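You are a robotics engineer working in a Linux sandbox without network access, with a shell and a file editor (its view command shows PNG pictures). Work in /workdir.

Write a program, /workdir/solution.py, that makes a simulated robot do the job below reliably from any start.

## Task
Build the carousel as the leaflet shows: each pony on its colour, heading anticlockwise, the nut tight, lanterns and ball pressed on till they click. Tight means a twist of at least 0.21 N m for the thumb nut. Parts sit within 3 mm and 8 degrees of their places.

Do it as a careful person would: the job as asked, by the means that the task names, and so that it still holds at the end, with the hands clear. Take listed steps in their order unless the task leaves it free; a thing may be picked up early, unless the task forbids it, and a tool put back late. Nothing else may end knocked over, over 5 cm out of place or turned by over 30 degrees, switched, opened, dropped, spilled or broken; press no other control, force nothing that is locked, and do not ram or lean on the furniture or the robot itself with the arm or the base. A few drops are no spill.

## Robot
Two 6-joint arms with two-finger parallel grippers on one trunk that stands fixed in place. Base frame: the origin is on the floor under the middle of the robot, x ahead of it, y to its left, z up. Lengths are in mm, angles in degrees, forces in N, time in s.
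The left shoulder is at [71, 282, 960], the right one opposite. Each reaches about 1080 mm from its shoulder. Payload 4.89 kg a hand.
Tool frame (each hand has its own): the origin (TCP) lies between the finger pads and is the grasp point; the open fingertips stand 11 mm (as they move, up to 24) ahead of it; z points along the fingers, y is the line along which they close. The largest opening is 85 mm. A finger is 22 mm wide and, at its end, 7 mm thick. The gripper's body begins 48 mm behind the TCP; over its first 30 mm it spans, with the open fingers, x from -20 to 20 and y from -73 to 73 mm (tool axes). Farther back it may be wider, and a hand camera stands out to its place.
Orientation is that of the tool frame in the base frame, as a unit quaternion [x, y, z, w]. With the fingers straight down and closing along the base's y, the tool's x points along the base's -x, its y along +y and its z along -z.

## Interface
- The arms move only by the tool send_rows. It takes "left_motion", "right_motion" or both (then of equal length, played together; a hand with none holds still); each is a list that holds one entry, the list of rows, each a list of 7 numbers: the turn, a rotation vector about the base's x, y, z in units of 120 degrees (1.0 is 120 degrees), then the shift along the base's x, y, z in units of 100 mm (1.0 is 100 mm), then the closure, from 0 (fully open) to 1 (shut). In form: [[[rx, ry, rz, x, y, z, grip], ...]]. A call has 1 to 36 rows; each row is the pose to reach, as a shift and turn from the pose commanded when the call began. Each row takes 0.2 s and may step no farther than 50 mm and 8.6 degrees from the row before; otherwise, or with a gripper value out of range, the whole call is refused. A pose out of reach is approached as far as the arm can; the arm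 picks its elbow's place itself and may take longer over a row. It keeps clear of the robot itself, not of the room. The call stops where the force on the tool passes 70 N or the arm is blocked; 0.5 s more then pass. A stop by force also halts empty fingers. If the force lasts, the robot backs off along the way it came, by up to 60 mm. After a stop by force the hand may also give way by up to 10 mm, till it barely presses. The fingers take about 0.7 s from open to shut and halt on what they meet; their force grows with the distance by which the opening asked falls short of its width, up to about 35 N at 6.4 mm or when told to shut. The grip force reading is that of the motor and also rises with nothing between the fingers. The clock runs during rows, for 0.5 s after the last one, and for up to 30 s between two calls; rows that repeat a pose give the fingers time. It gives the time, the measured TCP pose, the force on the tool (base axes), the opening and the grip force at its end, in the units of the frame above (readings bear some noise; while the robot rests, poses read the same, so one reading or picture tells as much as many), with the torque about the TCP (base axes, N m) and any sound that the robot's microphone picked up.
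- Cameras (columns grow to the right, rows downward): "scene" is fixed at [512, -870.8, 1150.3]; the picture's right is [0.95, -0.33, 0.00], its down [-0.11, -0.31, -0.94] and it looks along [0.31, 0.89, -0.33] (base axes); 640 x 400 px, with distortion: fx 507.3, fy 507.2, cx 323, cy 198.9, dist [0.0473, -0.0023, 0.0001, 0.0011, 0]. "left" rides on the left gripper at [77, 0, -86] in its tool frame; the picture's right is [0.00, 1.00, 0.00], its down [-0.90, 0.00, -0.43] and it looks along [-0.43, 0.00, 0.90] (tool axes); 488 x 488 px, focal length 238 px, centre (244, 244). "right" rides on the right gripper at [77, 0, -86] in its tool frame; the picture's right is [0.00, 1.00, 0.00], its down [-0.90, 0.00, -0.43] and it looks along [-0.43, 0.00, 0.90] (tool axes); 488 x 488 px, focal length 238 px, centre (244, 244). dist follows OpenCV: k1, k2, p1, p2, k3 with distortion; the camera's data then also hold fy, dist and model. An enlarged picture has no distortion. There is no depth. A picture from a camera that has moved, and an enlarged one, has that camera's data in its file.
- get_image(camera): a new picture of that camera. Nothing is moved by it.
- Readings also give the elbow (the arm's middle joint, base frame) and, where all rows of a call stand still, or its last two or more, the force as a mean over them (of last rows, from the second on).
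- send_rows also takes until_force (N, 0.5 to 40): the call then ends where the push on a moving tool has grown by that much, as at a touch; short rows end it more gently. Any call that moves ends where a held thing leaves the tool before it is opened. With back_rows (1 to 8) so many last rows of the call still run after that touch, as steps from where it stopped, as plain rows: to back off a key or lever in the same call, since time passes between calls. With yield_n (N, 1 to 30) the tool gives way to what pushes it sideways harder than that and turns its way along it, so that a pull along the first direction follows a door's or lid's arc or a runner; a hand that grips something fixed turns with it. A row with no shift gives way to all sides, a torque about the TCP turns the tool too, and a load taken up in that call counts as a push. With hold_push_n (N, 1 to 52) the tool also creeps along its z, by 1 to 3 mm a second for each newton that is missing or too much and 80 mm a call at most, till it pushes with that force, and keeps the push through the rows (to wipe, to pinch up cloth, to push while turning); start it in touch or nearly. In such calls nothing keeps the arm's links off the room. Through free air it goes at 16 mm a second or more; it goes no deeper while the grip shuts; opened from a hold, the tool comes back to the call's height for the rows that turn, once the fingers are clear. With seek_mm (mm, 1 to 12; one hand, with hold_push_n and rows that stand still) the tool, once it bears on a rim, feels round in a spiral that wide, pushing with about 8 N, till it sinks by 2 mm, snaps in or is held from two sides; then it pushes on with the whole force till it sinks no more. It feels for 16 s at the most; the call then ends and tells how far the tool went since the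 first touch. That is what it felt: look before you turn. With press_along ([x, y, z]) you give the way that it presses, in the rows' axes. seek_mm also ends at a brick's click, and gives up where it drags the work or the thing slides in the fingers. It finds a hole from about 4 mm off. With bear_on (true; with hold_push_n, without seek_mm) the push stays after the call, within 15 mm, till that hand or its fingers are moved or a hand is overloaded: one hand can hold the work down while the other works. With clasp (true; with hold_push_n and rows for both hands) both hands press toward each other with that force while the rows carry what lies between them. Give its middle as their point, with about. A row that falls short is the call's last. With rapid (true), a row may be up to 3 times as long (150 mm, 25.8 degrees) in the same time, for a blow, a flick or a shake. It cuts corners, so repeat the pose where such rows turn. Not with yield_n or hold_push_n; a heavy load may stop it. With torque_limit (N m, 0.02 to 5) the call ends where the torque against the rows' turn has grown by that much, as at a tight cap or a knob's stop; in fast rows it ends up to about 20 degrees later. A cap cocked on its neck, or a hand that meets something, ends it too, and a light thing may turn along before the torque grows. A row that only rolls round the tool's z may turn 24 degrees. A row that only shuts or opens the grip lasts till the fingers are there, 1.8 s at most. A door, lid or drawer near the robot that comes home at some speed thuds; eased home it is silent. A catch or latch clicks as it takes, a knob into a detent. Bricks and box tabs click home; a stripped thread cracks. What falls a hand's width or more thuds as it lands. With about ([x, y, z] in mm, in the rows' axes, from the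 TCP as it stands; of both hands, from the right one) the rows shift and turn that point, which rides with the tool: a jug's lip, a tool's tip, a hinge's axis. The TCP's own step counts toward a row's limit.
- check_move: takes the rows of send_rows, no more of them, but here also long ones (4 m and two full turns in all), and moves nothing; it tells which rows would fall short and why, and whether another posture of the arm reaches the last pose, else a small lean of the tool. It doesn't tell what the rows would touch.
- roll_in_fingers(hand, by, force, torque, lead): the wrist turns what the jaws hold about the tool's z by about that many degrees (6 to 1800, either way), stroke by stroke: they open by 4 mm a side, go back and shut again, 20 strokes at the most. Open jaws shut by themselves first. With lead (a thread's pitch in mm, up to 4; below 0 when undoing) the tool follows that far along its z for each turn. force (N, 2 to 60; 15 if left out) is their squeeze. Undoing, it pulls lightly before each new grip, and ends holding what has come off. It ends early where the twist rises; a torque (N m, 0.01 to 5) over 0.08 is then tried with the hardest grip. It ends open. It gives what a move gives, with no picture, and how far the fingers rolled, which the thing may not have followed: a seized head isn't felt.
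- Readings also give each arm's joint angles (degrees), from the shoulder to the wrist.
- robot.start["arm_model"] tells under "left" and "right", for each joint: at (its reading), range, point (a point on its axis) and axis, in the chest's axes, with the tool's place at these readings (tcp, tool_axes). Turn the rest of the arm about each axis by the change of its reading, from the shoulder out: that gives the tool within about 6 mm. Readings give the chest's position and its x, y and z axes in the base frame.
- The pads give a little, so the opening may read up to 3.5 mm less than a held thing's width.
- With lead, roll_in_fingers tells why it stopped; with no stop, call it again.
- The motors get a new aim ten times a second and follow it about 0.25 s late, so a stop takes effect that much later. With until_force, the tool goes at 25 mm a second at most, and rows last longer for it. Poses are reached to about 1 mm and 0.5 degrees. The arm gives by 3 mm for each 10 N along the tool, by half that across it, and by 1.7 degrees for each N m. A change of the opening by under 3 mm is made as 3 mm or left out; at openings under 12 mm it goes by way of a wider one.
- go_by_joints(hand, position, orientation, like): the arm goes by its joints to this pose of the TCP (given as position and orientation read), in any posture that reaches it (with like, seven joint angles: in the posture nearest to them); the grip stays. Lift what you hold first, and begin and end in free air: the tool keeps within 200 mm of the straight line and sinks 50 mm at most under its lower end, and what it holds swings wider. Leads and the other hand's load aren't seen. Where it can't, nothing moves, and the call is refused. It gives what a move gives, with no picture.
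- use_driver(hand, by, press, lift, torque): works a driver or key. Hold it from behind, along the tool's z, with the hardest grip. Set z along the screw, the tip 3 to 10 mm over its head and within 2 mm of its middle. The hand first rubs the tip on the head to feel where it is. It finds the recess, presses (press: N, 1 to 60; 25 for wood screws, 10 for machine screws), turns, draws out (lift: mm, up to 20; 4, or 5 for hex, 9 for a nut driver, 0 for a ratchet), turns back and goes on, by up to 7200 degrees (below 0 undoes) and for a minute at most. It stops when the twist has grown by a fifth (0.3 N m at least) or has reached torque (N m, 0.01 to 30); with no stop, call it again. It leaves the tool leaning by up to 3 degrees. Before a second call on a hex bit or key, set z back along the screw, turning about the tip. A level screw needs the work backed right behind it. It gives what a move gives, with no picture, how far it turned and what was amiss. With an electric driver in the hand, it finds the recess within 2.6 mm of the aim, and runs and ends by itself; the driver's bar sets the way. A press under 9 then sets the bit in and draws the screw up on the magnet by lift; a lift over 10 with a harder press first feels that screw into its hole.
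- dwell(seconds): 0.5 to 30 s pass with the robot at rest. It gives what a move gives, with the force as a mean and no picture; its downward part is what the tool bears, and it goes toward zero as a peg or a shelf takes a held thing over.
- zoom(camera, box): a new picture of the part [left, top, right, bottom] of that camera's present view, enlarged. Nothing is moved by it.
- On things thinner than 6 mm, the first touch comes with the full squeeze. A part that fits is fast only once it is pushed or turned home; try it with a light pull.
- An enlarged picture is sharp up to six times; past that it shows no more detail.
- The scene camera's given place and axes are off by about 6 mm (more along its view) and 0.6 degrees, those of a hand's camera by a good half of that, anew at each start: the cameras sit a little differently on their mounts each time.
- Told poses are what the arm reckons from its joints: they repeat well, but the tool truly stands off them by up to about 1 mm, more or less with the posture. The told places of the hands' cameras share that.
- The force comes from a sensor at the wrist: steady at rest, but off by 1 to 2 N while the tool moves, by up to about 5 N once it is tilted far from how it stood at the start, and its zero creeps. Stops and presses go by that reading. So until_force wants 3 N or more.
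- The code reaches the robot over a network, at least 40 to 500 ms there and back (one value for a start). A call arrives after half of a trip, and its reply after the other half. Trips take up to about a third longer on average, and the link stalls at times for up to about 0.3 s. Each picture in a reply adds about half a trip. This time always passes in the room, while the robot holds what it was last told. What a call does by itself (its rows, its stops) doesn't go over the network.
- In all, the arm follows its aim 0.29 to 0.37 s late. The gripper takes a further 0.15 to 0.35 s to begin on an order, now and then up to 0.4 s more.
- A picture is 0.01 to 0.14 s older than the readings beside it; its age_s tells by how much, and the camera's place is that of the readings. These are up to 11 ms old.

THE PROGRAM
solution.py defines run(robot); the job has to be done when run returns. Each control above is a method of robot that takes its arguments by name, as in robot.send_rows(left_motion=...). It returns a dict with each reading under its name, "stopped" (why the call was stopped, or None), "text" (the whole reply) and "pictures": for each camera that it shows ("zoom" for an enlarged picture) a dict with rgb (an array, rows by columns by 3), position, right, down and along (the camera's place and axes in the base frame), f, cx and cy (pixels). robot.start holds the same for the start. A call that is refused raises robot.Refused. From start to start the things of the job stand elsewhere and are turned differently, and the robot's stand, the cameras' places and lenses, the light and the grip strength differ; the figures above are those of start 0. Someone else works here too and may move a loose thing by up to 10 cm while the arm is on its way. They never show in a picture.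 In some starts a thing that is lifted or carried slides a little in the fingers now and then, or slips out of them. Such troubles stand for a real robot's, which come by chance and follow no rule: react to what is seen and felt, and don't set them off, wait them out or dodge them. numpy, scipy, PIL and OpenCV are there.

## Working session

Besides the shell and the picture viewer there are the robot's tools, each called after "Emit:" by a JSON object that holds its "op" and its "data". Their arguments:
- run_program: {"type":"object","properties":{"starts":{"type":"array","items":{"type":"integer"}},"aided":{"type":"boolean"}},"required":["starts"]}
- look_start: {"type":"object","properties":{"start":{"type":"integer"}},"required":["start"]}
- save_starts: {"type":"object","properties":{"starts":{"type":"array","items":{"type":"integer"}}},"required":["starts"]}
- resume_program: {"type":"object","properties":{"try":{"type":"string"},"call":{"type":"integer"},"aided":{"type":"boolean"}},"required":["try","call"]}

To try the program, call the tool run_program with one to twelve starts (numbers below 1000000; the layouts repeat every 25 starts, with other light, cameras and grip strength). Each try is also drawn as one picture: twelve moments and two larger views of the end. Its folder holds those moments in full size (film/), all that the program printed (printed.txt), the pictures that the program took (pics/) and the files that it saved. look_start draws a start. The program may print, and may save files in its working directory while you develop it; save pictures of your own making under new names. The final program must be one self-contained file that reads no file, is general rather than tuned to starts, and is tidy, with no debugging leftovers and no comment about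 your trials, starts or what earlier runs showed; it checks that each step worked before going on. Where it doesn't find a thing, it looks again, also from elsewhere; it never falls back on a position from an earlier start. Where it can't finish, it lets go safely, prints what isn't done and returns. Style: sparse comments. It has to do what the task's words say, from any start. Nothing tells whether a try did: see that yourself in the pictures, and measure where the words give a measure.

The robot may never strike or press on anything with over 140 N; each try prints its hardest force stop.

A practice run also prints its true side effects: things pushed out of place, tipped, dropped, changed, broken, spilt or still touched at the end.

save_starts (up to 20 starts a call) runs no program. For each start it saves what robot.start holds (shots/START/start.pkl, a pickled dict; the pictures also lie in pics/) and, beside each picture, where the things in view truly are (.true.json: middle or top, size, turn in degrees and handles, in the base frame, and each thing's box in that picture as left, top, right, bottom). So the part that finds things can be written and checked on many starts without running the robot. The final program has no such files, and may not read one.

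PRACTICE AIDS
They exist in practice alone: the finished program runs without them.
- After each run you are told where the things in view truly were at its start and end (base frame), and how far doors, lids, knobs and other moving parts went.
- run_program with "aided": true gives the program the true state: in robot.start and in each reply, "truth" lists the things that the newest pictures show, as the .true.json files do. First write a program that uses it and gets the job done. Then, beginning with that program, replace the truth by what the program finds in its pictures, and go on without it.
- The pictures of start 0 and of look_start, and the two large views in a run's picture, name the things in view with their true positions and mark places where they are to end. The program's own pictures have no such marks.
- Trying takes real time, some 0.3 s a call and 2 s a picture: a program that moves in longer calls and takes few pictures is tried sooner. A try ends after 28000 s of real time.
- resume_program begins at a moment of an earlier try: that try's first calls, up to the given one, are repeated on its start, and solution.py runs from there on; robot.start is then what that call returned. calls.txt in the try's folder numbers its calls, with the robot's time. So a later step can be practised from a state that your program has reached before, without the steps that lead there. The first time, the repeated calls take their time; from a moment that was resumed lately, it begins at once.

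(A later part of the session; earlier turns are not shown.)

```bash
cd /workdir; sed -n 60,175p runs/025_start117/log.txt | cut -c1-220
```

```text
[89 182]   l play 8  at [748.6   5.8 869.1] err [-0.2 -0.1 -0.7] f [0.5 0.9 0.6] w 50.4 
[89 182]  released
[90 182]  fit sight_on_post teal drum 0.72 [ 0.7  0.1 -0.2] [ 0.2 -0.1 -0.8]
[90 182] STATE teal drum
[91 190]   l play 8  at [601.4 -62.2 844.9] err [0.1 0.1 0.1] f [0.7 2.2 1.7] w 50.4 
[92 190]  sighting white drum 0.89 (array([652.3, -95.3, 764.8]), array([-0., -0.,  1.]))
[92 190]  fit look_again white drum 0.89 [-0.3 -0.9 -0.8] [-0.4 -0.2  2.6]
[93 192]   l play 4  at [617.2 -73.6 821. ] err [-0.4 -0.3 -0.3] f [0.6 1.9 1.6] w 50.4 
[94 194]   l play 5  at [632.3 -82.1 802.2] err [0.  0.5 0.2] f [0.6 2.  1.4] w 50.4 
[95 196]   l play 6 {'until_force': 5} at [646.2 -91.2 783.6] err [ 0.3  0.  -0.6] f [0.5 1.5 1.8] w 50.4 
[96 198]   l play 4  at [646.1 -91.3 783.9] err [-0.1 -0.1  0.3] f [0.5 0.6 2.3] w 36.0 
[97 199]   l play 5  at [646.  -91.4 797.8] err [-0.1 -0.1 -0.1] f [1.  1.2 1.5] w 36.0 
[98 199]  fit look_in_hand white drum 0.74 [-0.2 -0.6 -0.1] [-0.1 -0.1  0. ]
[98 199] PICK white drum left merit 3.33 open 50/36  ok True lean -42 tcp [-6.   4.1 33.1]
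[99 204]   l play 16  at [ 801.4   -8.2 1020.3] err [-0.2  0.4  0.5] f [0.4 1.  1.1] w 36.0 
[100 204]  fit look_in_hand white drum 0.72 [ 0.   0.1 -0.4] [0.  0.2 0. ]
[101 204]  fit fit_deck carousel 0.86 [0.3 0.5 0.1] [ 0.1  0.3 -0.1]
[102 206]   l play 4  at [ 802.9   -8.4 1008.1] err [ 0.2  0.3 -0.1] f [0.3 1.2 1.8] w 36.0 
[103 207]   l play 88 {'until_force': 4} at [ 802.7   -8.4 1003.4] err [ -0.2   0.  168.2] f [0.4 1.  2. ] w 36.0 stopped in row 5 (left hand): the force on the tool changed by as much as was asked; the c
[104 208]   l play 2 {'hold_push_n': 7, 'press_along': [0, 0, -1]} at [ 802.4   -8.7 1000.1] err [-0.3 -0.3 -3.3] f [-1.5  1.1  1.1] w 36.0 
[105 210]   l play 84 {'until_force': 4} at [802.2  -8.4 996.4] err [ -0.2   0.3 161.2] f [0.7 1.  0.8] w 36.0 stopped in row 5 (left hand): the force on the tool changed by as much as was asked; the c
[106 211]   l play 2 {'hold_push_n': 7, 'press_along': [0, 0, -1]} at [802.3  -8.8 992.5] err [ 0.1 -0.4 -3.9] f [0.6 1.6 1.4] w 36.0 
[107 212]   l play 80 {'until_force': 4} at [802.2  -8.9 989.6] err [ -0.1  -0.1 154.4] f [0.2 1.3 0.8] w 36.0 stopped in row 4 (left hand): the force on the tool changed by as much as was asked; the c
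[108 213]   l play 2 {'hold_push_n': 7, 'press_along': [0, 0, -1]} at [802.2  -8.8 986.3] err [ 0.   0.1 -3.3] f [0.2 0.9 0.9] w 36.0 
[109 215]   l play 77 {'until_force': 4} at [802.3  -8.9 983.4] err [  0.1  -0.1 148.2] f [-0.1  1.3  1. ] w 36.0 stopped in row 4 (left hand): the force on the tool changed by as much as was asked; the c
[110 216]   l play 2 {'hold_push_n': 7, 'press_along': [0, 0, -1]} at [802.3  -8.7 980.6] err [ 0.   0.2 -2.8] f [-1.9  2.8  2.1] w 36.0 
[111 217]   l play 74 {'until_force': 4} at [802.2  -8.7 977.9] err [ -0.1   0.  142.7] f [1.  1.2 2.2] w 36.0 stopped in row 3 (left hand): the force on the tool changed by as much as was asked; the c
[112 218]   l play 2 {'hold_push_n': 7, 'press_along': [0, 0, -1]} at [802.1  -8.9 977.9] err [-0.1 -0.2  0. ] f [-1.1  1.1  6.6] w 36.0 
[113 220]   l play 3  at [802.2  -8.9 977.9] err [ 0.1  0.  -2.6] f [0.8 1.2 1.9] w 36.0 
[114 232]    !! the left tool went since the first touch: [-0.4, 0.8, -80.1]
[114 232]   l play 2 {'hold_push_n': 8, 'press_along': [0, 0, -1], 'seek_mm': 5} at [802.   -7.9 898.1] err [ -0.2   1.  -79.8] f [0.8 1.8 1. ] w 36.0 
[116 240]   l play 33 {'until_force': 4} at [801.9  -8.1 838.3] err [-0.1 -0.2  3. ] f [0.1 0.8 2. ] w 36.0 stopped in row 13 (left hand): the force on the tool changed by as much as was asked; the 
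[116 240]  INSERT white drum h 0.1 click False
[117 242]   l play 4  at [801.9  -8.1 838.3] err [0. 0. 0.] f [0.5 0.8 1.5] w 49.6 
[118 244]   l play 8  at [750.7   6.8 897.7] err [ 0.1  0.2 -0.2] f [1.2 0.8 1.2] w 49.6 
[118 244]  released
[119 244]  fit sight_on_post white drum 0.78 [-1.1  0.8 -0.1] [ 0.  -0.   0.5]
[119 244] STATE white drum
[120 250]   r play 4  at [ 449.8 -440.5 1070.8] err [0.1 0.  0. ] f [-0.3 -0.5 -0.9] w 50.0 
[121 254]   l play 17  at [ 450.1  439.5 1069.6] err [ 0.1 -0.5 -0.4] f [ 0.5 -0.9  0.4] w 49.6 
[122 258]   r play 17  at [ 869.6 -164.7  842.7] err [-0.5  0.  -0.2] f [-2.3 -1.8  0.9] w 50.0 
[123 258]  sighting purple drum 0.77 (array([ 931. , -158.5,  764.1]), array([-0., -0.,  1.]))
[123 258]  fit look_again purple drum 0.77 [ 0.  -0.1 -0.1] [-0.7 -0.1 -0.4]
[124 260]   r play 4  at [ 890.1 -161.5  820.4] err [ 0.1  0.4 -0.1] f [-1.6 -1.5  0.9] w 50.0 
[125 262]   r play 5  at [ 907.3 -160.8  801.7] err [-0.1 -0.3  0.5] f [-1.7 -1.3  1.1] w 50.0 
[126 264]   r play 6 {'until_force': 5} at [ 923.9 -158.7  783.7] err [0.5 0.4 0.3] f [-2.  -0.8  0.4] w 50.0 
[127 266]   r play 4  at [ 923.9 -158.7  783.8] err [0.  0.  0.1] f [-2.2 -0.9  0.5] w 35.2 
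[128 268]   r play 5  at [ 923.8 -158.7  797. ] err [-0.1  0.  -0.8] f [-2.1 -1.5  0.9] w 34.4 
[129 268]  fit look_in_hand purple drum 0.06 [ 0.3  0.9 -0.6] [-0.4 -0.5  0. ]
[129 268]  fit look_in_hand purple drum 0.17 [0.5 1.5 0.1] [0.9 0.5 0. ]
[129 268]  fit look_in_hand purple drum 0.09 [ 2.5  1.6 -2.5] [1.1 0.7 0. ]
[129 268]  fit look_in_hand purple drum 0.07 [0.9 0.4 0.2] [-0.1 -1.1  0. ]
[129 268]  fit look_in_hand purple drum 0.15 [-1.7  1.  -2.1] [-0.6  5.4 -0. ]
[129 268]  fit look_in_hand purple drum 0.03 [ 0.7 -0.3  0.6] [-0.6 -0.6  0.3]
[129 268]  fit look_in_hand purple drum 0.21 [-4.7  0.8 -3. ] [-0.8  7.9 -0.1]
[129 268] PICK purple drum right merit 3.33 open 50/36  ok True lean -42 tcp [-6.9 -0.  33.7]
[130 273]   r play 19  at [ 803.1  -13.4 1020.7] err [ 0.1 -0.5  0.3] f [-2.8 -1.9  0.2] w 34.4 
[131 273]  fit look_in_hand purple drum 0.14 [0.2 0.8 0.4] [-0.1 -0.3  0. ]
[131 273]  fit look_in_hand purple drum 0.35 [-3.9 -0.2 -2.2] [-2.1  7.8 -0. ]
[131 273]  fit look_in_hand purple drum 0.16 [0.2 0.8 2.1] [-1.2  1.4 -0. ]
[131 273]  fit look_in_hand purple drum 0.18 [4.3 1.9 1.1] [ 0.8 -3.8  0. ]
[131 273]  fit look_in_hand purple drum 0.17 [-1.7  0.8  0.7] [ 1.2 -0.3  0.2]
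[131 273]  fit look_in_hand purple drum 0.08 [ 6.8  2.4 -2.7] [ 1.4 -5.9  0. ]
[131 273]  fit look_in_hand purple drum 0.20 [-7.7 -1.  -1.6] [-0.4  6.8  0.6]
[132 273]  fit fit_deck carousel 0.63 [ 0.5  2.  -0.5] [ 0.   0.1 -0.1]
[133 275]   r play 4  at [ 803.7  -11.4 1008.7] err [-0.2 -0.5  0.3] f [-2.7 -1.9  0.2] w 34.4 
[134 278]   r play 74 {'until_force': 4} at [803.6 -11.2 988.7] err [ -0.1   0.2 125.2] f [-2.5 -1.5  1.3] w 34.4 stopped in row 13 (right hand): the force on the tool changed by as much as was asked; the
[135 279]   r play 2 {'hold_push_n': 7, 'press_along': [0, 0, -1]} at [803.4 -11.2 988.7] err [-0.2  0.   0. ] f [-2.3 -1.7  5.9] w 34.4 
[136 281]   r play 3  at [803.5 -11.2 988.7] err [ 0.1  0.  -2.4] f [-2.  -1.5  3.2] w 34.4 
[137 282]   r play 3  at [803.5 -11.2 988.7] err [ 0.   0.  -1.3] f [-2.3 -1.8  1. ] w 34.4 
[138 292]    !! the right tool went since the first touch: [0.8, -1.0, -79.8]
[138 292]   r play 2 {'hold_push_n': 8, 'press_along': [0, 0, -1], 'seek_mm': 5} at [804.3 -12.3 909. ] err [  0.8  -1.1 -79.7] f [-2.3 -1.1  0.1] w 34.4 
[139 297]   r play 24 {'until_force': 4} at [804.2 -12.4 876.8] err [-0.1 -0.1 13.3] f [-2.7 -1.7  0.9] w 34.4 stopped in row 20 (right hand): the force on the tool changed by as much as was asked; the
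[140 298]   r play 2 {'hold_push_n': 7, 'press_along': [0, 0, -1]} at [804.  -12.5 876.5] err [-0.2 -0.1 -0.3] f [-2.7 -1.8  7. ] w 34.4 
[141 299]   r play 3  at [804.1 -12.5 876.6] err [ 0.1  0.  -2.7] f [-2.3 -1.6  4.1] w 34.4 
[142 301]   r play 3  at [804.1 -12.4 876.8] err [ 0.   0.1 -1.4] f [-2.3 -1.5  1.2] w 34.4 
[143 318]    !! the right tool went since the first touch: [-1.7, 5.7, -1.2]
[143 318]   r play 2 {'hold_push_n': 8, 'press_along': [0, 0, -1], 'seek_mm': 5} at [802.5  -6.7 875.2] err [-1.6  5.7 -1.6] f [-5.9 -7.5  9. ] w 34.4 
[144 319]   r play 7 {'until_force': 4} at [802.6  -6.7 875.2] err [ 0.1  0.  11.8] f [-4.  -4.9  1.4] w 34.4 stopped in row 3 (right hand): the force on the tool changed by as much as was asked; the 
[145 320]   r play 2 {'hold_push_n': 7, 'press_along': [0, 0, -1]} at [802.9  -6.6 875.2] err [0.3 0.1 0. ] f [-6.  -8.6  5.7] w 34.4 
[146 322]   r play 3  at [802.9  -6.5 875.3] err [ 0.   0.1 -2.2] f [-3.3 -6.7  2.9] w 34.4 
[147 339]    !! the right tool went since the first touch: [-3.6, 6.0, -0.8]
[147 339]   r play 2 {'hold_push_n': 8, 'press_along': [0, 0, -1], 'seek_mm': 5} at [799.2  -0.6 874.5] err [-3.7  5.9 -0.8] f [-7.9 -4.8  9.8] w 34.4 
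[148 340]   r play 7 {'until_force': 4} at [799.2  -0.5 874.7] err [ 0.   0.1 11.3] f [-5.5 -3.3  1.8] w 34.4 stopped in row 4 (right hand): the force on the tool changed by as much as was asked; the 
[149 341]   r play 2 {'hold_push_n': 7, 'press_along': [0, 0, -1]} at [799.2  -0.5 874.6] err [ 0.   0.  -0.1] f [-8.2 -5.4  6.5] w 34.4 
[150 343]   r play 3  at [799.5  -0.3 874.7] err [ 0.3  0.2 -2.5] f [-7.2 -4.9  1.9] w 34.4 
[151 360]    !! the right tool went since the first touch: [-2.1, 3.0, -0.7]
[151 360]   r play 2 {'hold_push_n': 8, 'press_along': [0, 0, -1], 'seek_mm': 5} at [797.5   2.8 873.9] err [-2.   3.1 -0.8] f [ -4.5 -10.9   8.2] w 34.4 
[152 361]   r play 7 {'until_force': 4} at [797.5   2.8 873.9] err [ 0.   0.  10.5] f [-1.5 -1.8  1.6] w 34.4 stopped in row 3 (right hand): the force on the tool changed by as much as was asked; the 
[153 362]   r play 2 {'hold_push_n': 7, 'press_along': [0, 0, -1]} at [797.3   2.8 873.9] err [-0.2  0.   0. ] f [-2.2 -1.9  6.3] w 34.4 
[154 364]   r play 3  at [797.4   2.8 873.9] err [ 0.1  0.  -2.5] f [-1.8 -1.4  3.2] w 34.4 
[155 365]   r play 3  at [797.2   2.8 874.8] err [-0.2  0.  -0.4] f [-2.1 -1.3  0.3] w 34.4 
[156 372]    !! the right tool went since the first touch: [0.4, -0.4, 0.0]
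[156 372]   r play 2 {'hold_push_n': 8, 'press_along': [0, 0, -1], 'seek_mm': 5} at [797.6   2.4 873.7] err [ 0.4 -0.4 -1.1] f [-2.1 -4.   1.1] w 34.4 stopped in row 2 (right hand): it sank and bears again, or is held fr
[157 373]   r play 7 {'until_force': 4} at [797.6   2.3 873.7] err [ 0.  -0.1 10.4] f [-2.8 -1.9  1.5] w 34.4 stopped in row 3 (right hand): the force on the tool changed by as much as was asked; the 
[158 374]   r play 2 {'hold_push_n': 7, 'press_along': [0, 0, -1]} at [797.3   2.4 873.6] err [-0.3  0.1 -0.1] f [-2.  -4.2  5.8] w 34.4 
[159 375]   r play 3  at [797.6   2.5 873.6] err [ 0.3  0.1 -2.3] f [-3.2 -5.3  3. ] w 34.4 
[160 393]    !! the right tool went since the first touch: [-3.2, 8.0, -0.6]
[160 393]   r play 2 {'hold_push_n': 8, 'press_along': [0, 0, -1], 'seek_mm': 5} at [794.2  10.5 873.1] err [-3.4  8.  -0.5] f [-7.2 -3.9  4.6] w 34.4 
[161 394]   r play 6 {'until_force': 4} at [794.5  10.6 873.1] err [0.3 0.1 9.8] f [-5.5 -2.3  1.4] w 34.4 stopped in row 3 (right hand): the force on the tool changed by as much as was asked; the 
[162 395]   r play 2 {'hold_push_n': 7, 'press_along': [0, 0, -1]} at [794.6  10.7 873. ] err [ 0.1  0.1 -0.1] f [-8.9 -4.   6.6] w 34.4 
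[163 396]   r play 3  at [795.1  10.9 873. ] err [ 0.5  0.2 -2.6] f [-7.7 -3.4  1.5] w 34.4 
[164 414]    !! the right tool went since the first touch: [-3.4, 0.7, -0.6]
[164 414]   r play 2 {'hold_push_n': 8, 'press_along': [0, 0, -1], 'seek_mm': 5} at [791.8  11.7 872.4] err [-3.3  0.8 -0.6] f [-0.6 -1.5  9.4] w 34.4 
[165 415]   r play 6 {'until_force': 4} at [791.8  11.7 872.4] err [0.  0.  9.2] f [-1.9 -1.9  1.3] w 34.4 stopped in row 3 (right hand): the force on the tool changed by as much as was asked; the 
[166 416]   r play 2 {'hold_push_n': 7, 'press_along': [0, 0, -1]} at [791.7  11.6 872.4] err [-0.1 -0.1  0. ] f [ 0.4 -0.5  5.6] w 34.4 
[167 417]   r play 3  at [791.8  11.6 872.4] err [ 0.1  0.  -2.2] f [ 0.8 -0.6  2.5] w 34.4 
[168 435]    !! the right tool went since the first touch: [-4.5, -4.2, -0.2]
[168 435]   r play 2 {'hold_push_n': 8, 'press_along': [0, 0, -1], 'seek_mm': 5} at [787.3   7.4 872. ] err [-4.5 -4.2 -0.4] f [-4.9 -6.1  8.4] w 34.4 
[169 436]   r play 3  at [787.3   7.5 872.1] err [ 0.   0.1 -3.3] f [-4.1 -4.9  3.9] w 34.4 
[170 437]   r play 3  at [787.4   7.5 872.2] err [ 0.1  0.  -1.5] f [-3.6 -4.5  0.9] w 34.4 
[171 439]   r play 5  at [787.4   8.2 887.7] err [0.  0.7 1.5] f [-1.4 -3.9  0.3] w 34.4 
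[173 445]   r play 22  at [ 721.2 -357.   960.3] err [-0.1  1.2  0.1] f [-1.3  1.1 -3.1] w 34.0 
[174 448]   l play 10  at [ 560.3  199.8 1090.2] err [ 0.3 -0.2  0.2] f [ 0.5 -0.1  0.7] w 49.6 
[178 448]  fit fit_deck carousel 0.00 [2.5 0.4 0. ] [ 0.   0.  -0.1]
[179 451]   l play 7  at [ 560.   330.4 1090.1] err [0.  0.4 0.1] f [ 0.  -0.1  0.4] w 49.6 
```

```bash
cd /workdir; cat dev/v0.py; cat dev/log.py; cat dev/e3.py; ls runs/025_start117 | head -30; ls runs/025_start117/pics | sed -n 60,110p
```

```text
import sys,pickle,time; sys.path.insert(0,'/workdir')
import glob
for _f in sorted(glob.glob('/workdir/src/*.py')): exec(compile(open(_f).read(),_f,'exec'))
from PIL import Image,ImageDraw
np.set_printoptions(precision=2,suppress=True,linewidth=170)
def se3(v): return pose(rotation(v[3:]),v[:3])
def sheet(ims,out='/tmp/a.png',W=1900):
    x=y=h=0; pos=[]
    for i in ims:
        if x+i.width>W: x=0;y+=h;h=0
        pos.append((x,y)); x+=i.width; h=max(h,i.height)
    M=Image.new('RGB',(W if y else x,y+h))
    for i,p in zip(ims,pos): M.paste(i,p)
    M.save(out)
def overlay(view,things,others=(),size=470,crop=False,name='',reach=1.0,found=True):
    rgb=(np.clip(view.rgb*view.lens.balance,0,1)**0.8*255).astype(np.uint8)
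    os_=[Outline(view,t,[o for o in list(others)+list(things) if o is not t]).search(reach) for t in things]
    box=(0,0,len(rgb),len(rgb))
    if crop:
        p=np.vstack([view.project(apply(t.pose,t.points)) for t in things]).clip(0,len(rgb)); c=(p.min(0)+p.max(0))/2; h=max((p.max(0)-p.min(0)).max()/2*(1.25 if crop is True else crop),12)
        box=(int(c[0]-h),int(c[1]-h),int(c[0]-h)+int(2*h),int(c[1]-h)+int(2*h))
    k=size/(box[2]-box[0]); im=Image.fromarray(rgb).crop(box).resize((size,size),Image.BICUBIC); d=ImageDraw.Draw(im)
    for t,o in zip(things,os_):
        ag=o.agreement(t.pose) if len(o.pixels) else []
        for p,a in zip(o.pixels,ag):
            x,y=(p+.5-box[:2])*k; d.rectangle([x-.5,y-.5,x+.5,y+.5],fill=(0,255,0) if a>.5 else (255,255,0) if a>.15 else (255,0,255))
    d.text((3,3),name,fill=(255,255,255),stroke_width=1,stroke_fill=(0,0,0))
    return im
def loadpic(path):
    import json
    j=json.load(open(path[:-4]+'.json')); j['rgb']=np.array(Image.open(path).convert('RGB')); return j
K1={'left':np.array([0.61,1.,-4.88,-0.12,0.55,-0.6]),'right':np.array([-2.04,-3.2,0.06,0.13,-0.06,-0.24])}
def lenses1():
    L={}
    for h in K1: L[h]=Lens(); L[h].offset=se3(K1[h])
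    return L
def residuals(views,thing,others=()):
    out={}
    for v in views:
        o=Outline(v,thing,others).search(1.2); m=o.misses(thing.pose)
        for c,l,x,s in zip(o.colours,o.local,m,o.strength):
            if s>.3: out.setdefault(c,[]).append(x)
    return {str(c):(len(x),round(float(np.median(x)),2),round(float(np.std(x)),2)) for c,x in out.items()}
def loadstart(n):
    f=glob.glob('/workdir/runs/01[01]_start%d/data.pkl'%n)[0]; D=pickle.load(open(f,'rb')); C=pickle.load(open('/workdir/dev/cal.pkl','rb')); L={}
    for h in ('left','right'):
        L[h]=Lens(); L[h].offset,L[h].balance,T=C[f[9:],h]
    tr=[t for t in D['truth'] if 'deck' in t['name']][0]
    V={k:[View(x[1],L[x[0]],x[2]) for x in D[k]] for k in ('over','deck','wide')}
    return V,T,D['truth'],pose(turn(UP,tr['yaw']+90.),[*tr['centre'][:2],751])
STARTS=[100,104,106,109,105,107,110,113,116,119,122,124]
def loadworld(n):
    W=pickle.load(open(f'/workdir/dev/world{n}.pkl','rb')); b=Bench(); b.board.put(W['board']); b.leaflet.put(W['leaflet']); b.deck.put(W['deck'])
    for p,T in zip(b.parts,W['parts']): p.put(T)
    return b
def start1():
    D=pickle.load(open('/workdir/runs/007_start1/geo.pkl','rb')); L=lenses1()
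    VS={k:[View(x[1],L[x[0]],85) for x in v] for k,v in D.items()}
    dk=deck().put(pose(p=[810,40,777]))
    for h in L:
        vs=[v for v in VS['deck'] if v.lens is L[h]]
        if vs: balance_colours(vs,dk)
    return VS,L,dk
def resmap(views,thing,others=(),key=None,reach=1.2,each=False):
    out={}
    for v in views:
        T0=thing.pose
        if each: fit([v],thing,others,[1,1,1,.5,.5,.5],[1.5,1,.7])
        o=Outline(v,thing,others).search(reach); m=o.misses(thing.pose)
        for c,l,x,s in zip(o.colours,o.local,m,o.strength):
            if s>.4: out.setdefault((str(c),*key(l)),[]).append(x)
        thing.put(T0)
    return ' '.join(f"{k}:{len(x)} {np.median(x):+.2f}" for k,x in sorted(out.items()) if len(x)>7)
def shapefit(make,p0,groups,others=lambda:[],iters=4,each=0.0,sig=1.0,reach=(1.5,1.2,1,.8,.8,.8)):
    """groups: list of (views,T). Fits shape params; pose per group (+ small freedom per view)."""
    p=np.array(p0,float); Ts=[[T for v in vs] for vs,T in groups]; GT=[T for _,T in groups]
    for it in range(iters):
        th=make(*p); n=len(p); ths=[make(*(p+0.1*np.eye(n)[k])) for k in range(n)]
        nv=sum(len(vs) for vs,_ in groups); N=n+6*len(groups)+6*nv; H=np.zeros((N,N)); g=np.zeros(N); iv=0; ms=[]
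        H[:n,:n]+=np.eye(n)/sig**2; g[:n]+=(np.array(p0)-p)/sig**2
        for gi,(vs,_) in enumerate(groups):
            a=n+6*gi; H[a:a+6,a:a+6]+=np.eye(6)*0.05
            for vi,v in enumerate(vs):
                T=Ts[gi][vi]; th.put(T); o=Outline(v,th,others()).search(reach[it]); m=o.misses(T); piv=apply(T,th.centre); b_=n+6*len(groups)+6*iv; iv+=1
                W=np.diag(np.r_[[each+1e-3]*3,[each*.3+1e-3]*3]**-2); H[b_:b_+6,b_:b_+6]+=W
                g[b_:b_+6]+=W@np.r_[apply(GT[gi],th.centre)-piv,rotvec(GT[gi][:3,:3]@T[:3,:3].T)]
                if not len(m): continue
                Jp=o.slopes(T,piv); J=np.zeros((len(m),N)); J[:,a:a+6]=Jp; J[:,b_:b_+6]=Jp
                # nearest vertices carry the shape derivative
                d=np.zeros((len(m),n,3)); P=th.points; dP=np.stack([(t.points-P)/0.1 for t in ths],1); k0=0; best=np.full(len(m),9.)
                for pc in th.pieces:
                    Q=pc.points; px=v.project(apply(T,Q)); ok=(o.colours==pc.colour)&(abs(pc.distance(o.local))<0.02)
                    if ok.any():
                        h=cv2.convexHull(px.astype(np.float32),returnPoints=False)[:,0]; A,B=Q[h],Q[np.roll(h,-1)]; X_=o.local[ok]
                        t=np.clip(((X_[:,None]-A)*(B-A)).sum(-1)/np.maximum(((B-A)**2).sum(-1),1e-9),0,1); e=norm(X_[:,None]-A-t[...,None]*(B-A),axis=2); j=e.argmin(1); r=np.arange(len(j))
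                        dd=dP[k0+h[j]]*(1-t[r,j])[:,None,None]+dP[k0+np.roll(h,-1)[j]]*t[r,j][:,None,None]; idx=np.flatnonzero(ok); up=e[r,j]<best[idx]; d[idx[up]]=dd[up]; best[idx[up]]=e[r,j][up]
                    k0+=len(Q)
                J[:,:n]=np.einsum('ij,ikj->ik',Jp[:,:3]@T[:3,:3],d)
                w=o.strength*o.trust/0.2**2/(1+(m/(0.4*reach[it]))**2)**2*.3; H+=J.T@(J*w[:,None]); g+=J.T@(m*w); ms+=list(m[o.strength>.4])
        x=np.linalg.solve(H,g); p=p+x[:n]; iv=0
        for gi,(vs,_) in enumerate(groups):
            s=x[n+6*gi:n+6*gi+6]; mv=lambda T,s: shifted(turned(T,rotation(s[3:]),apply(T,th.centre)),s[:3]); GT[gi]=mv(GT[gi],s)
            for vi in range(len(vs)): b_=n+6*len(groups)+6*iv; iv+=1; Ts[gi][vi]=mv(Ts[gi][vi],s+x[b_:b_+6])
    print('p',p,'sd',np.sqrt(np.diag(np.linalg.inv(H))[:n]),'mad',round(np.median(np.abs(ms)),3),len(ms),[ (T[:3,3].round(1),T[:3,2].round(3)) for T in GT])
    return make(*p),Ts
class FakeArm:
    def __init__(s,name,side): s.name,s.side=name,side; s.held=None; s.width=s.opening=85; s.lens=Lens(); s.set(home(side)); s.parked=s.body
    def set(s,T): s.pose=T; s.body=arm_body(T,s.side)
def fakearms():
    a=[FakeArm('left',1),FakeArm('right',-1)]; a[0].partner,a[1].partner=a[1],a[0]; return a
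def fromstate(S):
    if isinstance(S,str): S=pickle.load(open(f'/workdir/runs/{S}.pkl','rb'))
    b=Bench(); arms=fakearms(); b.board.put(S['board']); b.leaflet.put(S['leaflet']); b.deck.put(S['deck']); C={None:None,'deck':b.deck,'left':arms[0],'right':arms[1]}
    for p,(T,c) in zip(b.parts,S['parts']):
        p.put(T,C[c])
        if c in('left','right'): C[c].held=p; C[c].span=p.width
    for a,(o,bal,op) in zip(arms,S['lens']): a.lens.offset,a.lens.balance,a.opening=o,bal,op
    return b,arms
def loadfit(run,n):
    vs,name,T0,T1,S=pickle.load(open(f'/workdir/runs/{run}/fit{n}.pkl','rb')); told,rgb,f,mid,off,bal,hands,w=vs[0]; b,arms=fromstate(S)
    L=Lens(); L.offset,L.balance=off,bal; v=View(dict(right=told[:3,0],down=told[:3,1],along=told[:3,2],position=told[:3,3],rgb=rgb,f=f,cx=mid[0]+.5,cy=mid[1]+.5),L,w)
    v.rgb=rgb.astype(np.float32)/255
    for a in arms:
        if a.held: a.set(hands[0])
    if name=='carousel': th=b.carousel(); others=b.scenery()
    elif name=='deck': th=deck(); others=[]
    else:
        th=min([p for p in b.parts if p.name==name and p.local is not None],key=lambda p:norm(p.pose-T1)); others=b.things(th)
    th.put(T1); return v,th,others,T0,b
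def showfits(run,ns,size=470,out='/tmp/a.png'):
    ims=[]
    for n in ns:
        v,th,others,T0,b=loadfit(run,n); ims.append(overlay(v,[th],others,size=size,name=f'{n} {th.name}'))
    sheet(ims,out)
# dev only: logging, state saving
import pickle as _pk, time as _tm, base64 as _b64, sys as _sys
np.set_printoptions(precision=1,suppress=True,linewidth=200)
class Counter:
    def __init__(s,r,n0=0): s._r=r; s.n=n0; s.t=r.start['t']; s.start=r.start; s.Refused=r.Refused
    def __getattr__(s,k):
        f=getattr(s._r,k)
        def g(**kw):
            s.n+=1; r=f(**kw); s.t=r.get('t',s.t)
            ex=[l for l in r['text'].split('\n') if l.strip() and not l.startswith(('stopped','t:','left_','right_','chest','left joints','right joints','pictures','hardest'))]
            if ex and k not in('zoom','get_image'): LOG('   !!',' / '.join(ex)[:300])
            return r
        return g
_C=[None]; _F=open('log.txt','w')
def LOG(*a,show=False):
    print(f'[{_C[0].n} {_C[0].t:.0f}]',*a,file=_F,flush=True)
    if show: print(f'[{_C[0].n} {_C[0].t:.0f}]',*a,flush=True)
def state(job):
    b=job.bench; f=lambda t:(t.local, None if t.carrier is None else 'deck' if t.carrier is b.deck else t.carrier.name)
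    return {'board':b.board.local,'leaflet':b.leaflet.local,'deck':b.deck.local,'parts':[f(p) for p in b.parts],'lens':[(a.lens.offset,a.lens.balance,a.opening) for a in job.arms],'n':_C[0].n,'fast':[p.fast for p in b.parts]}
def save(job,tag=''):
    _pk.dump(state(job),open(f'state{_C[0].n}.pkl','wb')); LOG('STATE',tag)
def restore(job,S):
    b=job.bench; b.board.put(S['board']); b.leaflet.put(S['leaflet']); b.deck.put(S['deck'])
    C={None:None,'deck':b.deck,'left':job.arms[0],'right':job.arms[1]}
    for p,(T,c) in zip(b.parts,S['parts']):
        p.put(T,C[c])
        if c in('left','right'): C[c].held=p; C[c].span=round(C[c].width+0.4)
    for p,f in zip(b.parts,S.get('fast',[p.name=='lantern' and p.carrier is b.deck for p in b.parts])): p.fast=f
    for a,(o,bal,op) in zip(job.arms,S['lens']): a.lens.offset,a.lens.balance,a.opening=o,bal,op
def _wrap(cls,name,after):
    f=getattr(cls,name)
    def g(s,*a,**k):
        pre=after(s,a,k,None,None) if after.__code__.co_argcount==5 else None
        t=_tm.process_time()
        r=f(s,*a,**k)
        (after(s,a,k,r,pre if pre is not None else 0) if after.__code__.co_argcount==5 else after(s,a,k,r)); return r
    setattr(cls,name,g)
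def _d(A,B): return f'{(A[:3,3]-B[:3,3])} {rotvec(A[:3,:3]@B[:3,:3].T)}'
def _play(s,a,k,r): LOG(f'  {s.name[0]} play {len(a[0])} {k or ""} at {s.pose[:3,3]} err {s.pose[:3,3]-a[0][-1][:3,3]} f {s.force} w {s.width}',(r or '')[:90])
_wrap(Arm,'play',_play)
_fit0=fit
def fit(views,thing,others,spread,reaches,*a,**k):
    T=thing.pose; r=_fit0(views,thing,others,spread,reaches,*a,**k)
    if _sys._getframe(1).f_code.co_name!='sighting':
        LOG(f' fit {_sys._getframe(1).f_code.co_name} {thing.name} {r:.2f} {_d(thing.pose,T)}')
        if KEEP: _pk.dump(([(v.told,(v.rgb*255).astype(np.uint8),v.focal,v.middle,v.lens.offset,v.lens.balance,[h.pose for h in v.hands],v.width) for v in views],thing.name,T,thing.pose,state(_J[0])),open(f'fit{_C[0].n}.pkl','wb')) if len(views)==1 else None
    return r
KEEP=True; _J=[None]
_v0=View.__init__
def _vi(s,picture,lens,width,*b): _v0(s,picture,lens,width,*b); s.width=width
View.__init__=_vi
def _sight(s,a,k,r):
    if _sys._getframe(2).f_code.co_name!='scan': LOG(f' sighting {a[1].name} {r[0]:.2f}', r[1] is not None and (apply(r[1],a[1].centre),r[1][:3,2]))
_wrap(Bench,'sighting',_sight)
def _plan(s,a,k,r):
    p=a[0]; G=inverse(p.part.pose)@p.pick if not r else inverse(p.part.local)
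    LOG(f'PICK {p.part.name} {p.arm.name} merit {p.merit:.2f} open {p.holds.opening:.0f}/{p.holds.width:.0f} {'STAGE' if p.rest is not None else ''} ok {r} lean {angle_between(G[:3,2],-UP)*np.sign(G[2,0]+1e-9):.0f} tcp {G[:3,3]}')
_wrap(Handler,'pick',_plan)
_wrap(Arm,'twist',lambda s,a,k,r: LOG(f' twist {r:.3f}'))
_wrap(Arm,'roll',lambda s,a,k,r: LOG(f' roll {a} f {s.force}'))
_wrap(Builder,'thread_left',lambda s,a,k,r: LOG(f' thread_left {r:.2f} deck {s.bench.deck.pose[:2,3]} {azimuth(s.bench.deck.pose[:3,0]):.1f}'))
_wrap(Builder,'release',lambda s,a,k,r: LOG(f' released'))
def _ins(s,a,k,r): LOG(f' INSERT {a[0].held.name} h {s.height(a[0],a[1]):.1f} click {a[0].clicked}')
for _n in ('lower','slot_in','press_on'): _wrap(Builder,_n,_ins)
def begin(robot,S=None):
    _C[0]=robot=Counter(robot,S['n'] if S else 0); job=_J[0]=Builder(robot)
    if S: restore(job,S)
    return robot,job
def run(robot):
    robot,job=begin(robot,globals().get('STATE')); b=job.bench
    if b.deck.local is None:
        job.survey(); save(job,'survey'); LOG([p.name for p in b.parts if p.local is None],b.deck.pose[:3,3],show=True)
    for k,step in enumerate(job.steps()):
        if any(p.carrier is b.deck and norm(apply(p.local,p.centre)-apply(step.place,p.centre))<10 for p in step.parts): continue
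        if not job.carry_out(step):
            LOG('GIVE UP',step.name,show=True)
            if not globals().get('GO_ON'): break
        save(job,step.name)
    for arm in job.arms: job.let_go(arm)
    LOG('end',sum(p.fast for p in b.parts),show=True)
calls.txt
film
film.png
fit10.pkl
fit100.pkl
fit101.pkl
fit119.pkl
fit123.pkl
fit129.pkl
fit13.pkl
fit131.pkl
fit132.pkl
fit15.pkl
fit178.pkl
fit183.pkl
fit188.pkl
fit193.pkl
fit198.pkl
fit203.pkl
fit210.pkl
fit215.pkl
fit220.pkl
fit225.pkl
fit230.pkl
fit235.pkl
fit242.pkl
fit247.pkl
fit252.pkl
fit257.pkl
fit262.pkl
054_zoom.png
055_zoom.json
055_zoom.png
057_zoom.json
057_zoom.png
058_zoom.json
058_zoom.png
059_zoom.json
059_zoom.png
060_zoom.json
060_zoom.png
063_zoom.json
063_zoom.png
064_zoom.json
064_zoom.png
065_zoom.json
065_zoom.png
066_zoom.json
066_zoom.png
085_zoom.json
085_zoom.png
092_zoom.json
092_zoom.png
095_zoom.json
095_zoom.png
096_zoom.json
096_zoom.png
110_zoom.json
110_zoom.png
113_zoom.json
113_zoom.png
119_zoom.json
119_zoom.png
122_zoom.json
122_zoom.png
123_zoom.json
123_zoom.png
144_zoom.json
144_zoom.png
149_zoom.json
149_zoom.png
155_zoom.json
155_zoom.png
158_zoom.json
158_zoom.png
159_zoom.json
159_zoom.png
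209_zoom.json
209_zoom.png
210_zoom.json
210_zoom.png
```

```bash
cd /workdir; cat src/20_parts.py src/40_world.py
```

```text
# ---------------------------------------------------------------- solids

def lathe(*profile, sides=32):
    ring = heading(np.arange(sides) * 360 / sides)
    return np.vstack([r * ring + z * UP for r, z in profile])


def globe(radius, height, stretch=1.0):
    angles = np.radians(np.linspace(0, 180, 11))
    return lathe(*zip(radius * np.sin(angles), height - stretch * radius * np.cos(angles)), sides=20)


def slab(outline, thickness):
    return np.array([[x, y, z] for x, z in outline for y in (-thickness / 2, thickness / 2)])


def block(low, high):
    return grid(*zip(low, high))


class Piece:
    """A convex lump of one colour. Trust tells how closely its edges match the real thing's."""

    def __init__(self, colour, points, trust=1.0, face=False):
        self.colour, self.points, self.trust, self.face = colour, points, trust, face
        faces = np.unique(ConvexHull(points).equations[:, :3].round(4), axis=0)
        self.normals = unit(np.vstack([faces, directions(40)]))
        self.offsets = (points @ self.normals.T).max(0)
        self.centre = (points.min(0) + points.max(0)) / 2
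        self.radius = norm(points - self.centre, axis=1).max()

    def distance(self, points):
        return (points @ self.normals.T - self.offsets).max(-1)

    def entry(self, origin, rays):
        slope = rays @ self.normals.T
        t = (self.offsets - self.normals @ origin) / np.where(slope == 0, 1e-12, slope)
        first, last = np.where(slope < 0, t, 0).max(1), np.where(slope < 0, np.inf, t).min(1)
        return np.where(first < last, first, np.inf)


class Thing:
    """Pieces that move together, alone or riding on a carrier."""

    def __init__(self, name, pieces):
        self.name, self.pieces = name, pieces
        self.points = np.vstack([piece.points for piece in pieces])
        self.centre = (self.points.min(0) + self.points.max(0)) / 2
        self.radius = norm(self.points - self.centre, axis=1).max()
        self.carrier, self.local = None, None

    @property
    def pose(self):
        return self.local if self.carrier is None else self.carrier.pose @ self.local

    @property
    def middle(self):
        return apply(self.pose, self.centre)

    def put(self, local, carrier=None):
        self.local, self.carrier = local, carrier
        return self

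    def copy(self):
        return Thing(self.name, self.pieces)

    def gaps(self, centres, radii, beyond):
        """The room between spheres and this thing; it is not worked out where it exceeds `beyond`."""
        T = self.pose
        gaps = np.full(len(centres), float(beyond))
        near = np.flatnonzero(norm(centres - self.middle, axis=1) - radii < self.radius + beyond)
        local = (centres[near] - T[:3, 3]) @ T[:3, :3]
        for piece in self.pieces if len(near) else []:
            close = norm(local - piece.centre, axis=1) - radii[near] < piece.radius + beyond
            index = near[close]
            gaps[index] = np.minimum(gaps[index], piece.distance(local[close]) - radii[index])
        return gaps


def cast(origin, rays, things):
    """How far each ray goes, and the piece that it ends on."""
    depth, struck = np.full(len(rays), np.inf), np.full(len(rays), None)

    def passing(centre, radius, aims):
        return centre @ centre - np.maximum(aims @ centre, 0) ** 2 < radius ** 2

    for thing in things:
        T = thing.pose
        near = np.flatnonzero(passing(thing.middle - origin, thing.radius, rays))
        start, aims = (origin - T[:3, 3]) @ T[:3, :3], rays[near] @ T[:3, :3]
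        for piece in thing.pieces if len(near) else []:
            close = passing(piece.centre - start, piece.radius, aims)
            t, index = piece.entry(start, aims[close]), near[close]
            first = t < depth[index]
            depth[index[first]], struck[index[first]] = t[first], piece
    return depth, struck


# ---------------------------------------------------------------- the kit, as the leaflet shows it

DRUMS = ['teal', 'white', 'purple', 'orange']
SPOTS = {'green': 0, 'orange': 60, 'purple': 120, 'pink': 180, 'blue': 240, 'yellow': 300}
STUDS = range(30, 360, 60)
SPOT_RING, STUD_RING = 66.0, 91.0
DECK_HEIGHT, BOARD_HEIGHT, ROD_LENGTH, STUD_HEIGHT, TENON_HEIGHT = 26.0, 11.0, 194.0, 9.0, 10.0
THREAD, PITCH, BALL_SOCKET = 7.0, 1.25, 8.7


def around(angle, radius):
    return pose(turn(UP, angle), radius * heading(angle))


def end_face(colour, radius, bore, height, facing):
    """A flat end with its hole. Its rim shows even against its own colour, by the shading."""
    return [Piece(colour, lathe((radius, height), (radius, height + 0.03 * facing)), face=True),
            Piece('hole', lathe((bore, height), (bore, height + 0.06 * facing), sides=20), 1.5)]


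def postures(*tilts, spins=(0,)):
    """A part's orientations with its axis at these angles from upright, and spun about that axis by `spins`."""
    return np.vstack([turn(UP, np.arange(0, 360, 15.0 if tilt % 180 else 360)) @ turn(Y, tilt) @ turn(UP, spin)
                      for tilt, spin in grid(tilts, spins)])


class Part(Thing):
    """A loose part. It is known by the colour of its first piece, and gripped `width` wide in the heights `band`."""

    def __init__(self, name, pieces, width, band, rests, leans=(), lies=None, reversible=False, keyed=False):
        super().__init__(name, pieces)
        self.width, self.band, self.rests, self.leans, self.lies = width, band, rests, leans, lies
        self.reversible, self.keyed = reversible, keyed
        self.height, self.fast = self.points[:, 2].max(), False

    @property
    def rise(self):
        """How far it is lifted when taken: a pony must come off its tenon, or have room to swing down."""
        return 14 + self.keyed * (TENON_HEIGHT + 95 * (1 - max(self.pose[2, 2], 0)))


def ring(name, colour, width, height):
    pieces = [Piece(colour, lathe((width / 2, 0), (width / 2, height)), 0.5),
              *end_face(colour, width / 2, 4.4, height, 1), *end_face(colour, width / 2, 4.4, 0, -1)]
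    return Part(name, pieces, width, (0, height), postures(0, 90), postures(25, 45), lies=90, reversible=True)


def lantern():
    pieces = [Piece('yellow', globe(7.8, 25.2, 1.14), 0.5), Piece('white', lathe((8, 0), (8, 17), (5.2, 19))),
              *end_face('white', 8, 4.3, 0, -1)]
    return Part('lantern', pieces, 16, (0, 26), postures(0, 90), postures(55, 73, 107, 125), lies=90)


def pony(colour):
    outlines = [[(-20.6, 57.5), (-14.6, 61.2), (6.4, 61), (16.9, 53.5), (12.4, 44.5), (-19.1, 44.5)],
                [(5.4, 60.5), (10.4, 72), (17.9, 77), (20.4, 71.5), (16.9, 53.5)],
                [(17.9, 77), (27.4, 62.5), (25.9, 60), (18.4, 62.8), (14.4, 69.5)],
                [(20.4, 42), (18.4, 32), (13.4, 32.5), (10.4, 46.5), (16.4, 52.5)],
                [(-10.6, 44.5), (-16.6, 30.5), (-21.6, 30.8), (-19.6, 51.5)],
                [(-27.6, 48.5), (-24.6, 48), (-19.6, 55.5), (-22.6, 59)]]
    pieces = [Piece(colour, slab(outline, 11.3), 0.6) for outline in outlines]
    pieces += [Piece('white', block([-9.6, -6.8, 51.5], [3.9, 6.8, 61.7]), 0.3),
               Piece('gold', block([-11.2, -7.1, 0], [11.2, 7.1, 15.8])),
               Piece('gold', lathe((4.4, 16), (4.4, 94), sides=16), 0.5), Piece('gold', globe(6.2, 98, 0.97), 0.5)]
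    rests = np.vstack([postures(0, spins=range(0, 360, 15)), postures(90, spins=(90, -90)),
                       postures(75.5), postures(71, 113, spins=(180,))])
    leans = postures(20, 45, 70, 100, spins=range(0, 360, 45))
    return Part(colour + ' pony', pieces, 12, (96, 100), rests, leans, keyed=True)


def canopy():
    pieces = [Piece('red', lathe((16.5, 20), (16.5, 46))), *end_face('red', 16.5, 4.3, 46, 1)]
    for k in range(12):
        edges = heading(30.0 * k + np.array([0, 15, 30]))
        for profile in [(101, 0), (101, 8.8), (51, 15.7), (51, 0)], [(51, 0), (51, 15.7), (16, 28), (16, 0)]:
            points = np.vstack([r * edges + z * UP for r, z in profile])
            pieces.append(Piece('red' if k % 2 else 'white', points, 0.5))
    return Part('canopy', pieces, 33, (30, 46), postures(0, spins=range(0, 60, 10)),
                postures(12, 30, spins=range(0, 60, 15)))


def nut():
    pieces = [Piece('gold', lathe((14.8, 3), (14.8, 14)), 0.5), Piece('gold', lathe((8, 0), (8, 3)), 0.5),
              *end_face('gold', 14.8, 4.3, 14, 1), *end_face('gold', 8, 4.3, 0, -1)]
    return Part('nut', pieces, 30, (3, 14), postures(0, 90, 180), postures(20, 40, 145), lies=90)


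def ball():
    pieces = [Piece('red', globe(11, 17.8, 1.06), 0.7), Piece('red', lathe((7.5, 0), (7.5, 10))),
              *end_face('red', 7.5, 4.3, 0, -1)]
    return Part('ball', pieces, 22, (15, 21), postures(0, 77, 180), postures(45, 105, 130), lies=77)


def deck():
    pieces = [Piece(colour, apply(around(angle, SPOT_RING), lathe((17.7, 0), (17.7, 0.2))))
              for colour, angle in SPOTS.items()]
    pieces += [Piece('gold', apply(around(angle, SPOT_RING), block([-2.9, -6.8, 0], [2.9, 6.8, TENON_HEIGHT])), 0.3)
               for angle in SPOTS.values()]
    stud = lathe((3.9, 0), (3.9, STUD_HEIGHT - 1.1), (2.9, STUD_HEIGHT), sides=16)
    pieces += [Piece('gold', apply(around(angle, STUD_RING), stud)) for angle in STUDS]
    pieces += [Piece('cream', lathe((101.4, -7), (101.4, 0), sides=48), 0.1),
               Piece('red', lathe((105, -DECK_HEIGHT), (105, -8), (103, -7), sides=48), 0.1),
               Piece('steel', lathe((4, 0), (4, ROD_LENGTH), sides=12), 0)]
    return Thing('deck', pieces)


def gripper(width):
    return Thing('gripper', [Piece('black', block(*box), 0) for box in hand_boxes(width)])


def arm_body(T, side):
    boxes = [([-15, -60, -50], [15, 60, 24]), ([-62, -72, -130], [100, 72, -48])]
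    hand = [lathe((46, -130), (60, -200), (60, -300), sides=12), *(block(*box) for box in boxes)]
    joints, knob = [*solve_arm(T, side)[2][[0, 1, 3, -1]], arm_base(side)], (LINK_RADIUS + 10) * directions(30)
    links = [np.vstack([a + knob, b + knob]) for a, b in zip(joints, joints[1:])]
    return Thing('arm', [Piece('black', points, 0) for points in links + [apply(T, p) for p in hand]]).put(np.eye(4))
# ---------------------------------------------------------------- the bench and what is known to be on it

SEEN = 0.3


class Bench:
    """The board's frame has its origin on its top, where the deck belongs; x points to the leaflet."""

    def __init__(self):
        self.deck = deck()
        self.board = Thing('board', [Piece('wood', block([-170, -430, -BOARD_HEIGHT], [130, 430, 0]))])
        self.ground = Thing('ground', [Piece('table', block([-240, -625, -60], [400, 565, -BOARD_HEIGHT]), 0),
                                       Piece('wood', block([-170, -430, -60], [130, 430, 0]), 0)])
        pegs = [Piece('wood', lathe((3.5, 0), (3.5, 7), sides=8) + [x, y, 0], 0)
                for x in (-125, -60) for y in (200, 280, 360)]
        tenons = [Piece('wood', block([x - 3.5, y - 7, 0], [x + 3.5, y + 7, TENON_HEIGHT]), 0)
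                  for x in (20, 85) for y in (195, 290, 385)]
        self.rack = Thing('rack', pegs + tenons)
        blue = [[172, 380, -11], [172, 430, -11], [190, 478, -11], [400, 460, -11], [400, 290, -11], [250, 290, -11],
                [182, 375, 35], [182, 430, 35], [225, 350, 100], [225, 420, 100], [320, 330, 110], [320, 430, 110]]
        pink = [[195, -230, -11], [195, -290, -11], [250, -470, -11], [400, -470, -11], [400, -280, -11],
                [195, -235, 25], [245, -330, 75], [260, -420, 75], [340, -310, 80], [340, -420, 80]]
        self.cloths = Thing('cloths', [Piece('blue', np.array(blue, float), 0), Piece('pink', np.array(pink, float), 0)])
        screen = [[x, y, z] for x, y in [(-325, -620), (-580, -555), (-800, -650), (-325, -900)] for z in (-700, 225)]
        self.furniture = Thing('furniture', [Piece('grey', np.array(screen, float), 0),
                                             Piece('grey', block([-30, -1100, -700], [500, -650, 700]), 0)])
        self.leaflet = Thing('leaflet', [Piece('paper', slab([(0, -11), (4, -11), (150, 258), (146, 260)], 415))])
        for thing in self.ground, self.rack, self.cloths, self.furniture:
            thing.put(np.eye(4), self.board)
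        self.drums = [ring(colour + ' drum', colour, 36, 28) for colour in DRUMS]
        self.lanterns = [lantern() for _ in STUDS]
        self.ponies = [pony(colour) for colour in SPOTS]
        self.canopy, self.collar, self.nut, self.ball = canopy(), ring('collar', 'blue', 26, 10), nut(), ball()
        self.parts = [self.canopy, *self.ponies, *self.drums, self.collar, self.nut, self.ball, *self.lanterns]

    def things(self, *without):
        every = [self.ground, self.rack, self.cloths, self.furniture, self.leaflet, self.deck, *self.parts]
        return [thing for thing in every if thing.local is not None and thing not in without]

    def loose(self):
        return [part for part in self.parts if part.carrier is None]

    def carousel(self):
        """The deck with all that is on it, as one thing."""
        pieces = [Piece(piece.colour, apply(part.local, piece.points), piece.trust, piece.face)
                  for part in self.parts if part.carrier is self.deck for piece in part.pieces]
        return Thing('carousel', self.deck.pieces + pieces).put(self.deck.pose)

    def scenery(self):
        return [thing for thing in self.things(self.deck) if thing.carrier is not self.deck]

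    def lay_out(self):
        self.board.put(shifted(self.deck.pose, -DECK_HEIGHT * UP))
        self.leaflet.put(self.board.pose @ pose(p=[165, 0, 0]))

    def set_level(self, level):
        """Corrects the height of the deck's top, and of everything else with it."""
        rise = (level - DECK_HEIGHT - self.board.pose[2, 3]) * UP
        for thing in self.things(self.deck) + [self.board]:
            if thing.carrier is None:
                thing.put(shifted(thing.local, rise))
        self.deck.put(shifted(self.deck.pose, (level - self.deck.pose[2, 3]) * UP))

    def fit_fixtures(self, views):
        others = [self.cloths, self.deck]
        fit(views, self.board, others, [40, 40, 1e-3, 1e-3, 1e-3, 8], [50, 30, 15, 8, 4, 2])
        self.leaflet.put(self.board.pose @ pose(p=[178, 0, 0]))
        if fit(views, self.leaflet, others, [20, 30, 1e-3, 1e-3, 1e-3, 4], [45, 30, 15, 8, 4]) < 0.1:
            self.leaflet.put(self.board.pose @ pose(p=[150, 0, 0]))

    def table_in(self, view):
        """Marks the pixels of a view that look down on the table."""
        steps = np.arange(2, len(view.rgb), 4.0)
        points = view.on_level(np.dstack(np.meshgrid(steps, steps)), self.board.pose[2, 3] - BOARD_HEIGHT)
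        x, y, _ = np.moveaxis(apply(inverse(self.board.pose), points), -1, 0)
        return np.kron((x > -228) & (x < 330) & (y > -615) & (y < 555), np.ones((4, 4), bool))

    def free_spots(self, part):
        """Points on the board with room for a part and the fingers, the handiest first."""
        spots = apply(self.board.pose, grid(range(-140, 60, 20), range(-400, 401, 20), [0]))
        gaps = [thing.gaps(spots + 12 * UP, np.zeros(len(spots)), 200) for thing in self.things(part, self.ground)]
        gaps = np.min(gaps, 0) - norm(part.points[:, :2], axis=1).max()
        cost = np.max([norm(spots - arm_base(side), axis=1) for side in (1, -1)], 0) - 4 * np.minimum(gaps, 70)
        chosen = []
        for spot in spots[gaps > 22][np.argsort(cost[gaps > 22])]:
            if all(norm(spot - other) > 90 for other in chosen):
                chosen.append(spot)
        return chosen[:4]

    def supports(self):
        return [self.ground, self.deck] + [self.canopy] * (self.canopy.carrier is self.deck)

    def level_seen(self, eye, ray):
        """The height of the surface on which a ray ends."""
        depth = cast(eye, unit([ray]), self.supports())[0][0]
        return eye[2] + depth * unit(ray)[2] if np.isfinite(depth) else self.board.pose[2, 3]

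    def heights(self, points):
        return np.min([thing.gaps(points, np.zeros(len(points)), 20) for thing in self.supports()], 0)

    def unrest(self, part):
        """How far a part is from lying on something."""
        return abs(self.heights(apply(part.pose, part.points)).min())

    def leaning(self, part):
        x, y, _ = apply(inverse(self.board.pose) @ part.pose, part.points).T
        over = (x > -170) & (x < 130) & (abs(y) < 430)
        return over.any() and not over.all()

    def sighting(self, views, part, near, within):
        """The score and pose of the likeliest way in which a loose part lies near a place in the first view."""
        view, others, before, best = views[0], self.things(part), part.local, (0, None)
        levels = list(self.board.pose[2, 3] + np.array([-BOARD_HEIGHT, 0, DECK_HEIGHT]))
        if self.canopy.carrier is self.deck and near[2] > self.canopy.pose[2, 3]:
            levels = [self.level_seen(near, -UP)]
        for orientations, tilt in (part.rests, 1.5), (part.leans, 10):
            for T in guesses(view, part, others, near, within, orientations, 3 + part.keyed) if best[0] < 0.7 else []:
                ray = apply(T, part.centre) - view.eye
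                for level in levels:
                    part.put(shifted(T, ray * (level - apply(T, part.points)[:, 2].min()) / min(ray[2], -1)))
                    if self.unrest(part) < (13 if self.leaning(part) else 9):
                        spread = [6, 6, 6, *[10 if self.leaning(part) else tilt] * 2, 12]
                        score = fit(views, part, others, spread, [6, 4, 2.5, 1.5, 1.2], floor=self.heights, least=0.7)
                        score *= ramp(self.unrest(part), 8, 3) * (0.9 if part.pose[2, 2] < -0.8 else 1)
                        score *= 1 if orientations is part.rests else 0.95 if self.leaning(part) else 0.75
                        best = max(best, (score, part.pose), key=lambda sighting: sighting[0])
        part.put(before)
        return best

    def scan(self, views, parts):
        """Searches whole views for loose parts; those not found lose their place."""
        tables = [self.table_in(view) for view in views]
        for part in parts:
            part.put(None)
        for _, group in itertools.groupby(parts, lambda part: part.name):
            group, found = list(group), []
            part, colour = group[0], group[0].pieces[0].colour
            patch = np.vstack([piece.points for piece in part.pieces if piece.colour == colour])
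            height = min(patch[:, 2].mean(), part.radius, 35)
            clues = []
            for view, table in zip(views, tables):
                for pixel, area in zip(*view.blobs(colour, self.things(), table)):
                    near = view.on_level(pixel, self.level_seen(view.eye, view.rays(pixel)) + height)
                    size = np.sqrt(area) * view.local(near)[2] / view.focal / norm(np.ptp(patch, axis=0))
                    if 0.15 < size < 1:
                        clues.append((norm(near - view.eye), view, near))
            for _, view, near in sorted(clues, key=lambda clue: clue[0]):
                if all(score < 0.5 or norm(apply(T, part.centre) - near) > part.radius for score, T in found):
                    also = [other for other in views if other is not view and other.holds(other.project(near))]
                    also.sort(key=lambda other: norm(near - other.eye))
                    found.append(self.sighting([view, *also[:1]], part, near, part.radius))
            for score, T in sorted(found, key=lambda sighting: -sighting[0]):
                taken = [other.middle for other in parts if other.local is not None]
                if group and score > SEEN and all(norm(apply(T, part.centre) - at) > 15 for at in taken):
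                    group.pop(0).put(T)
```

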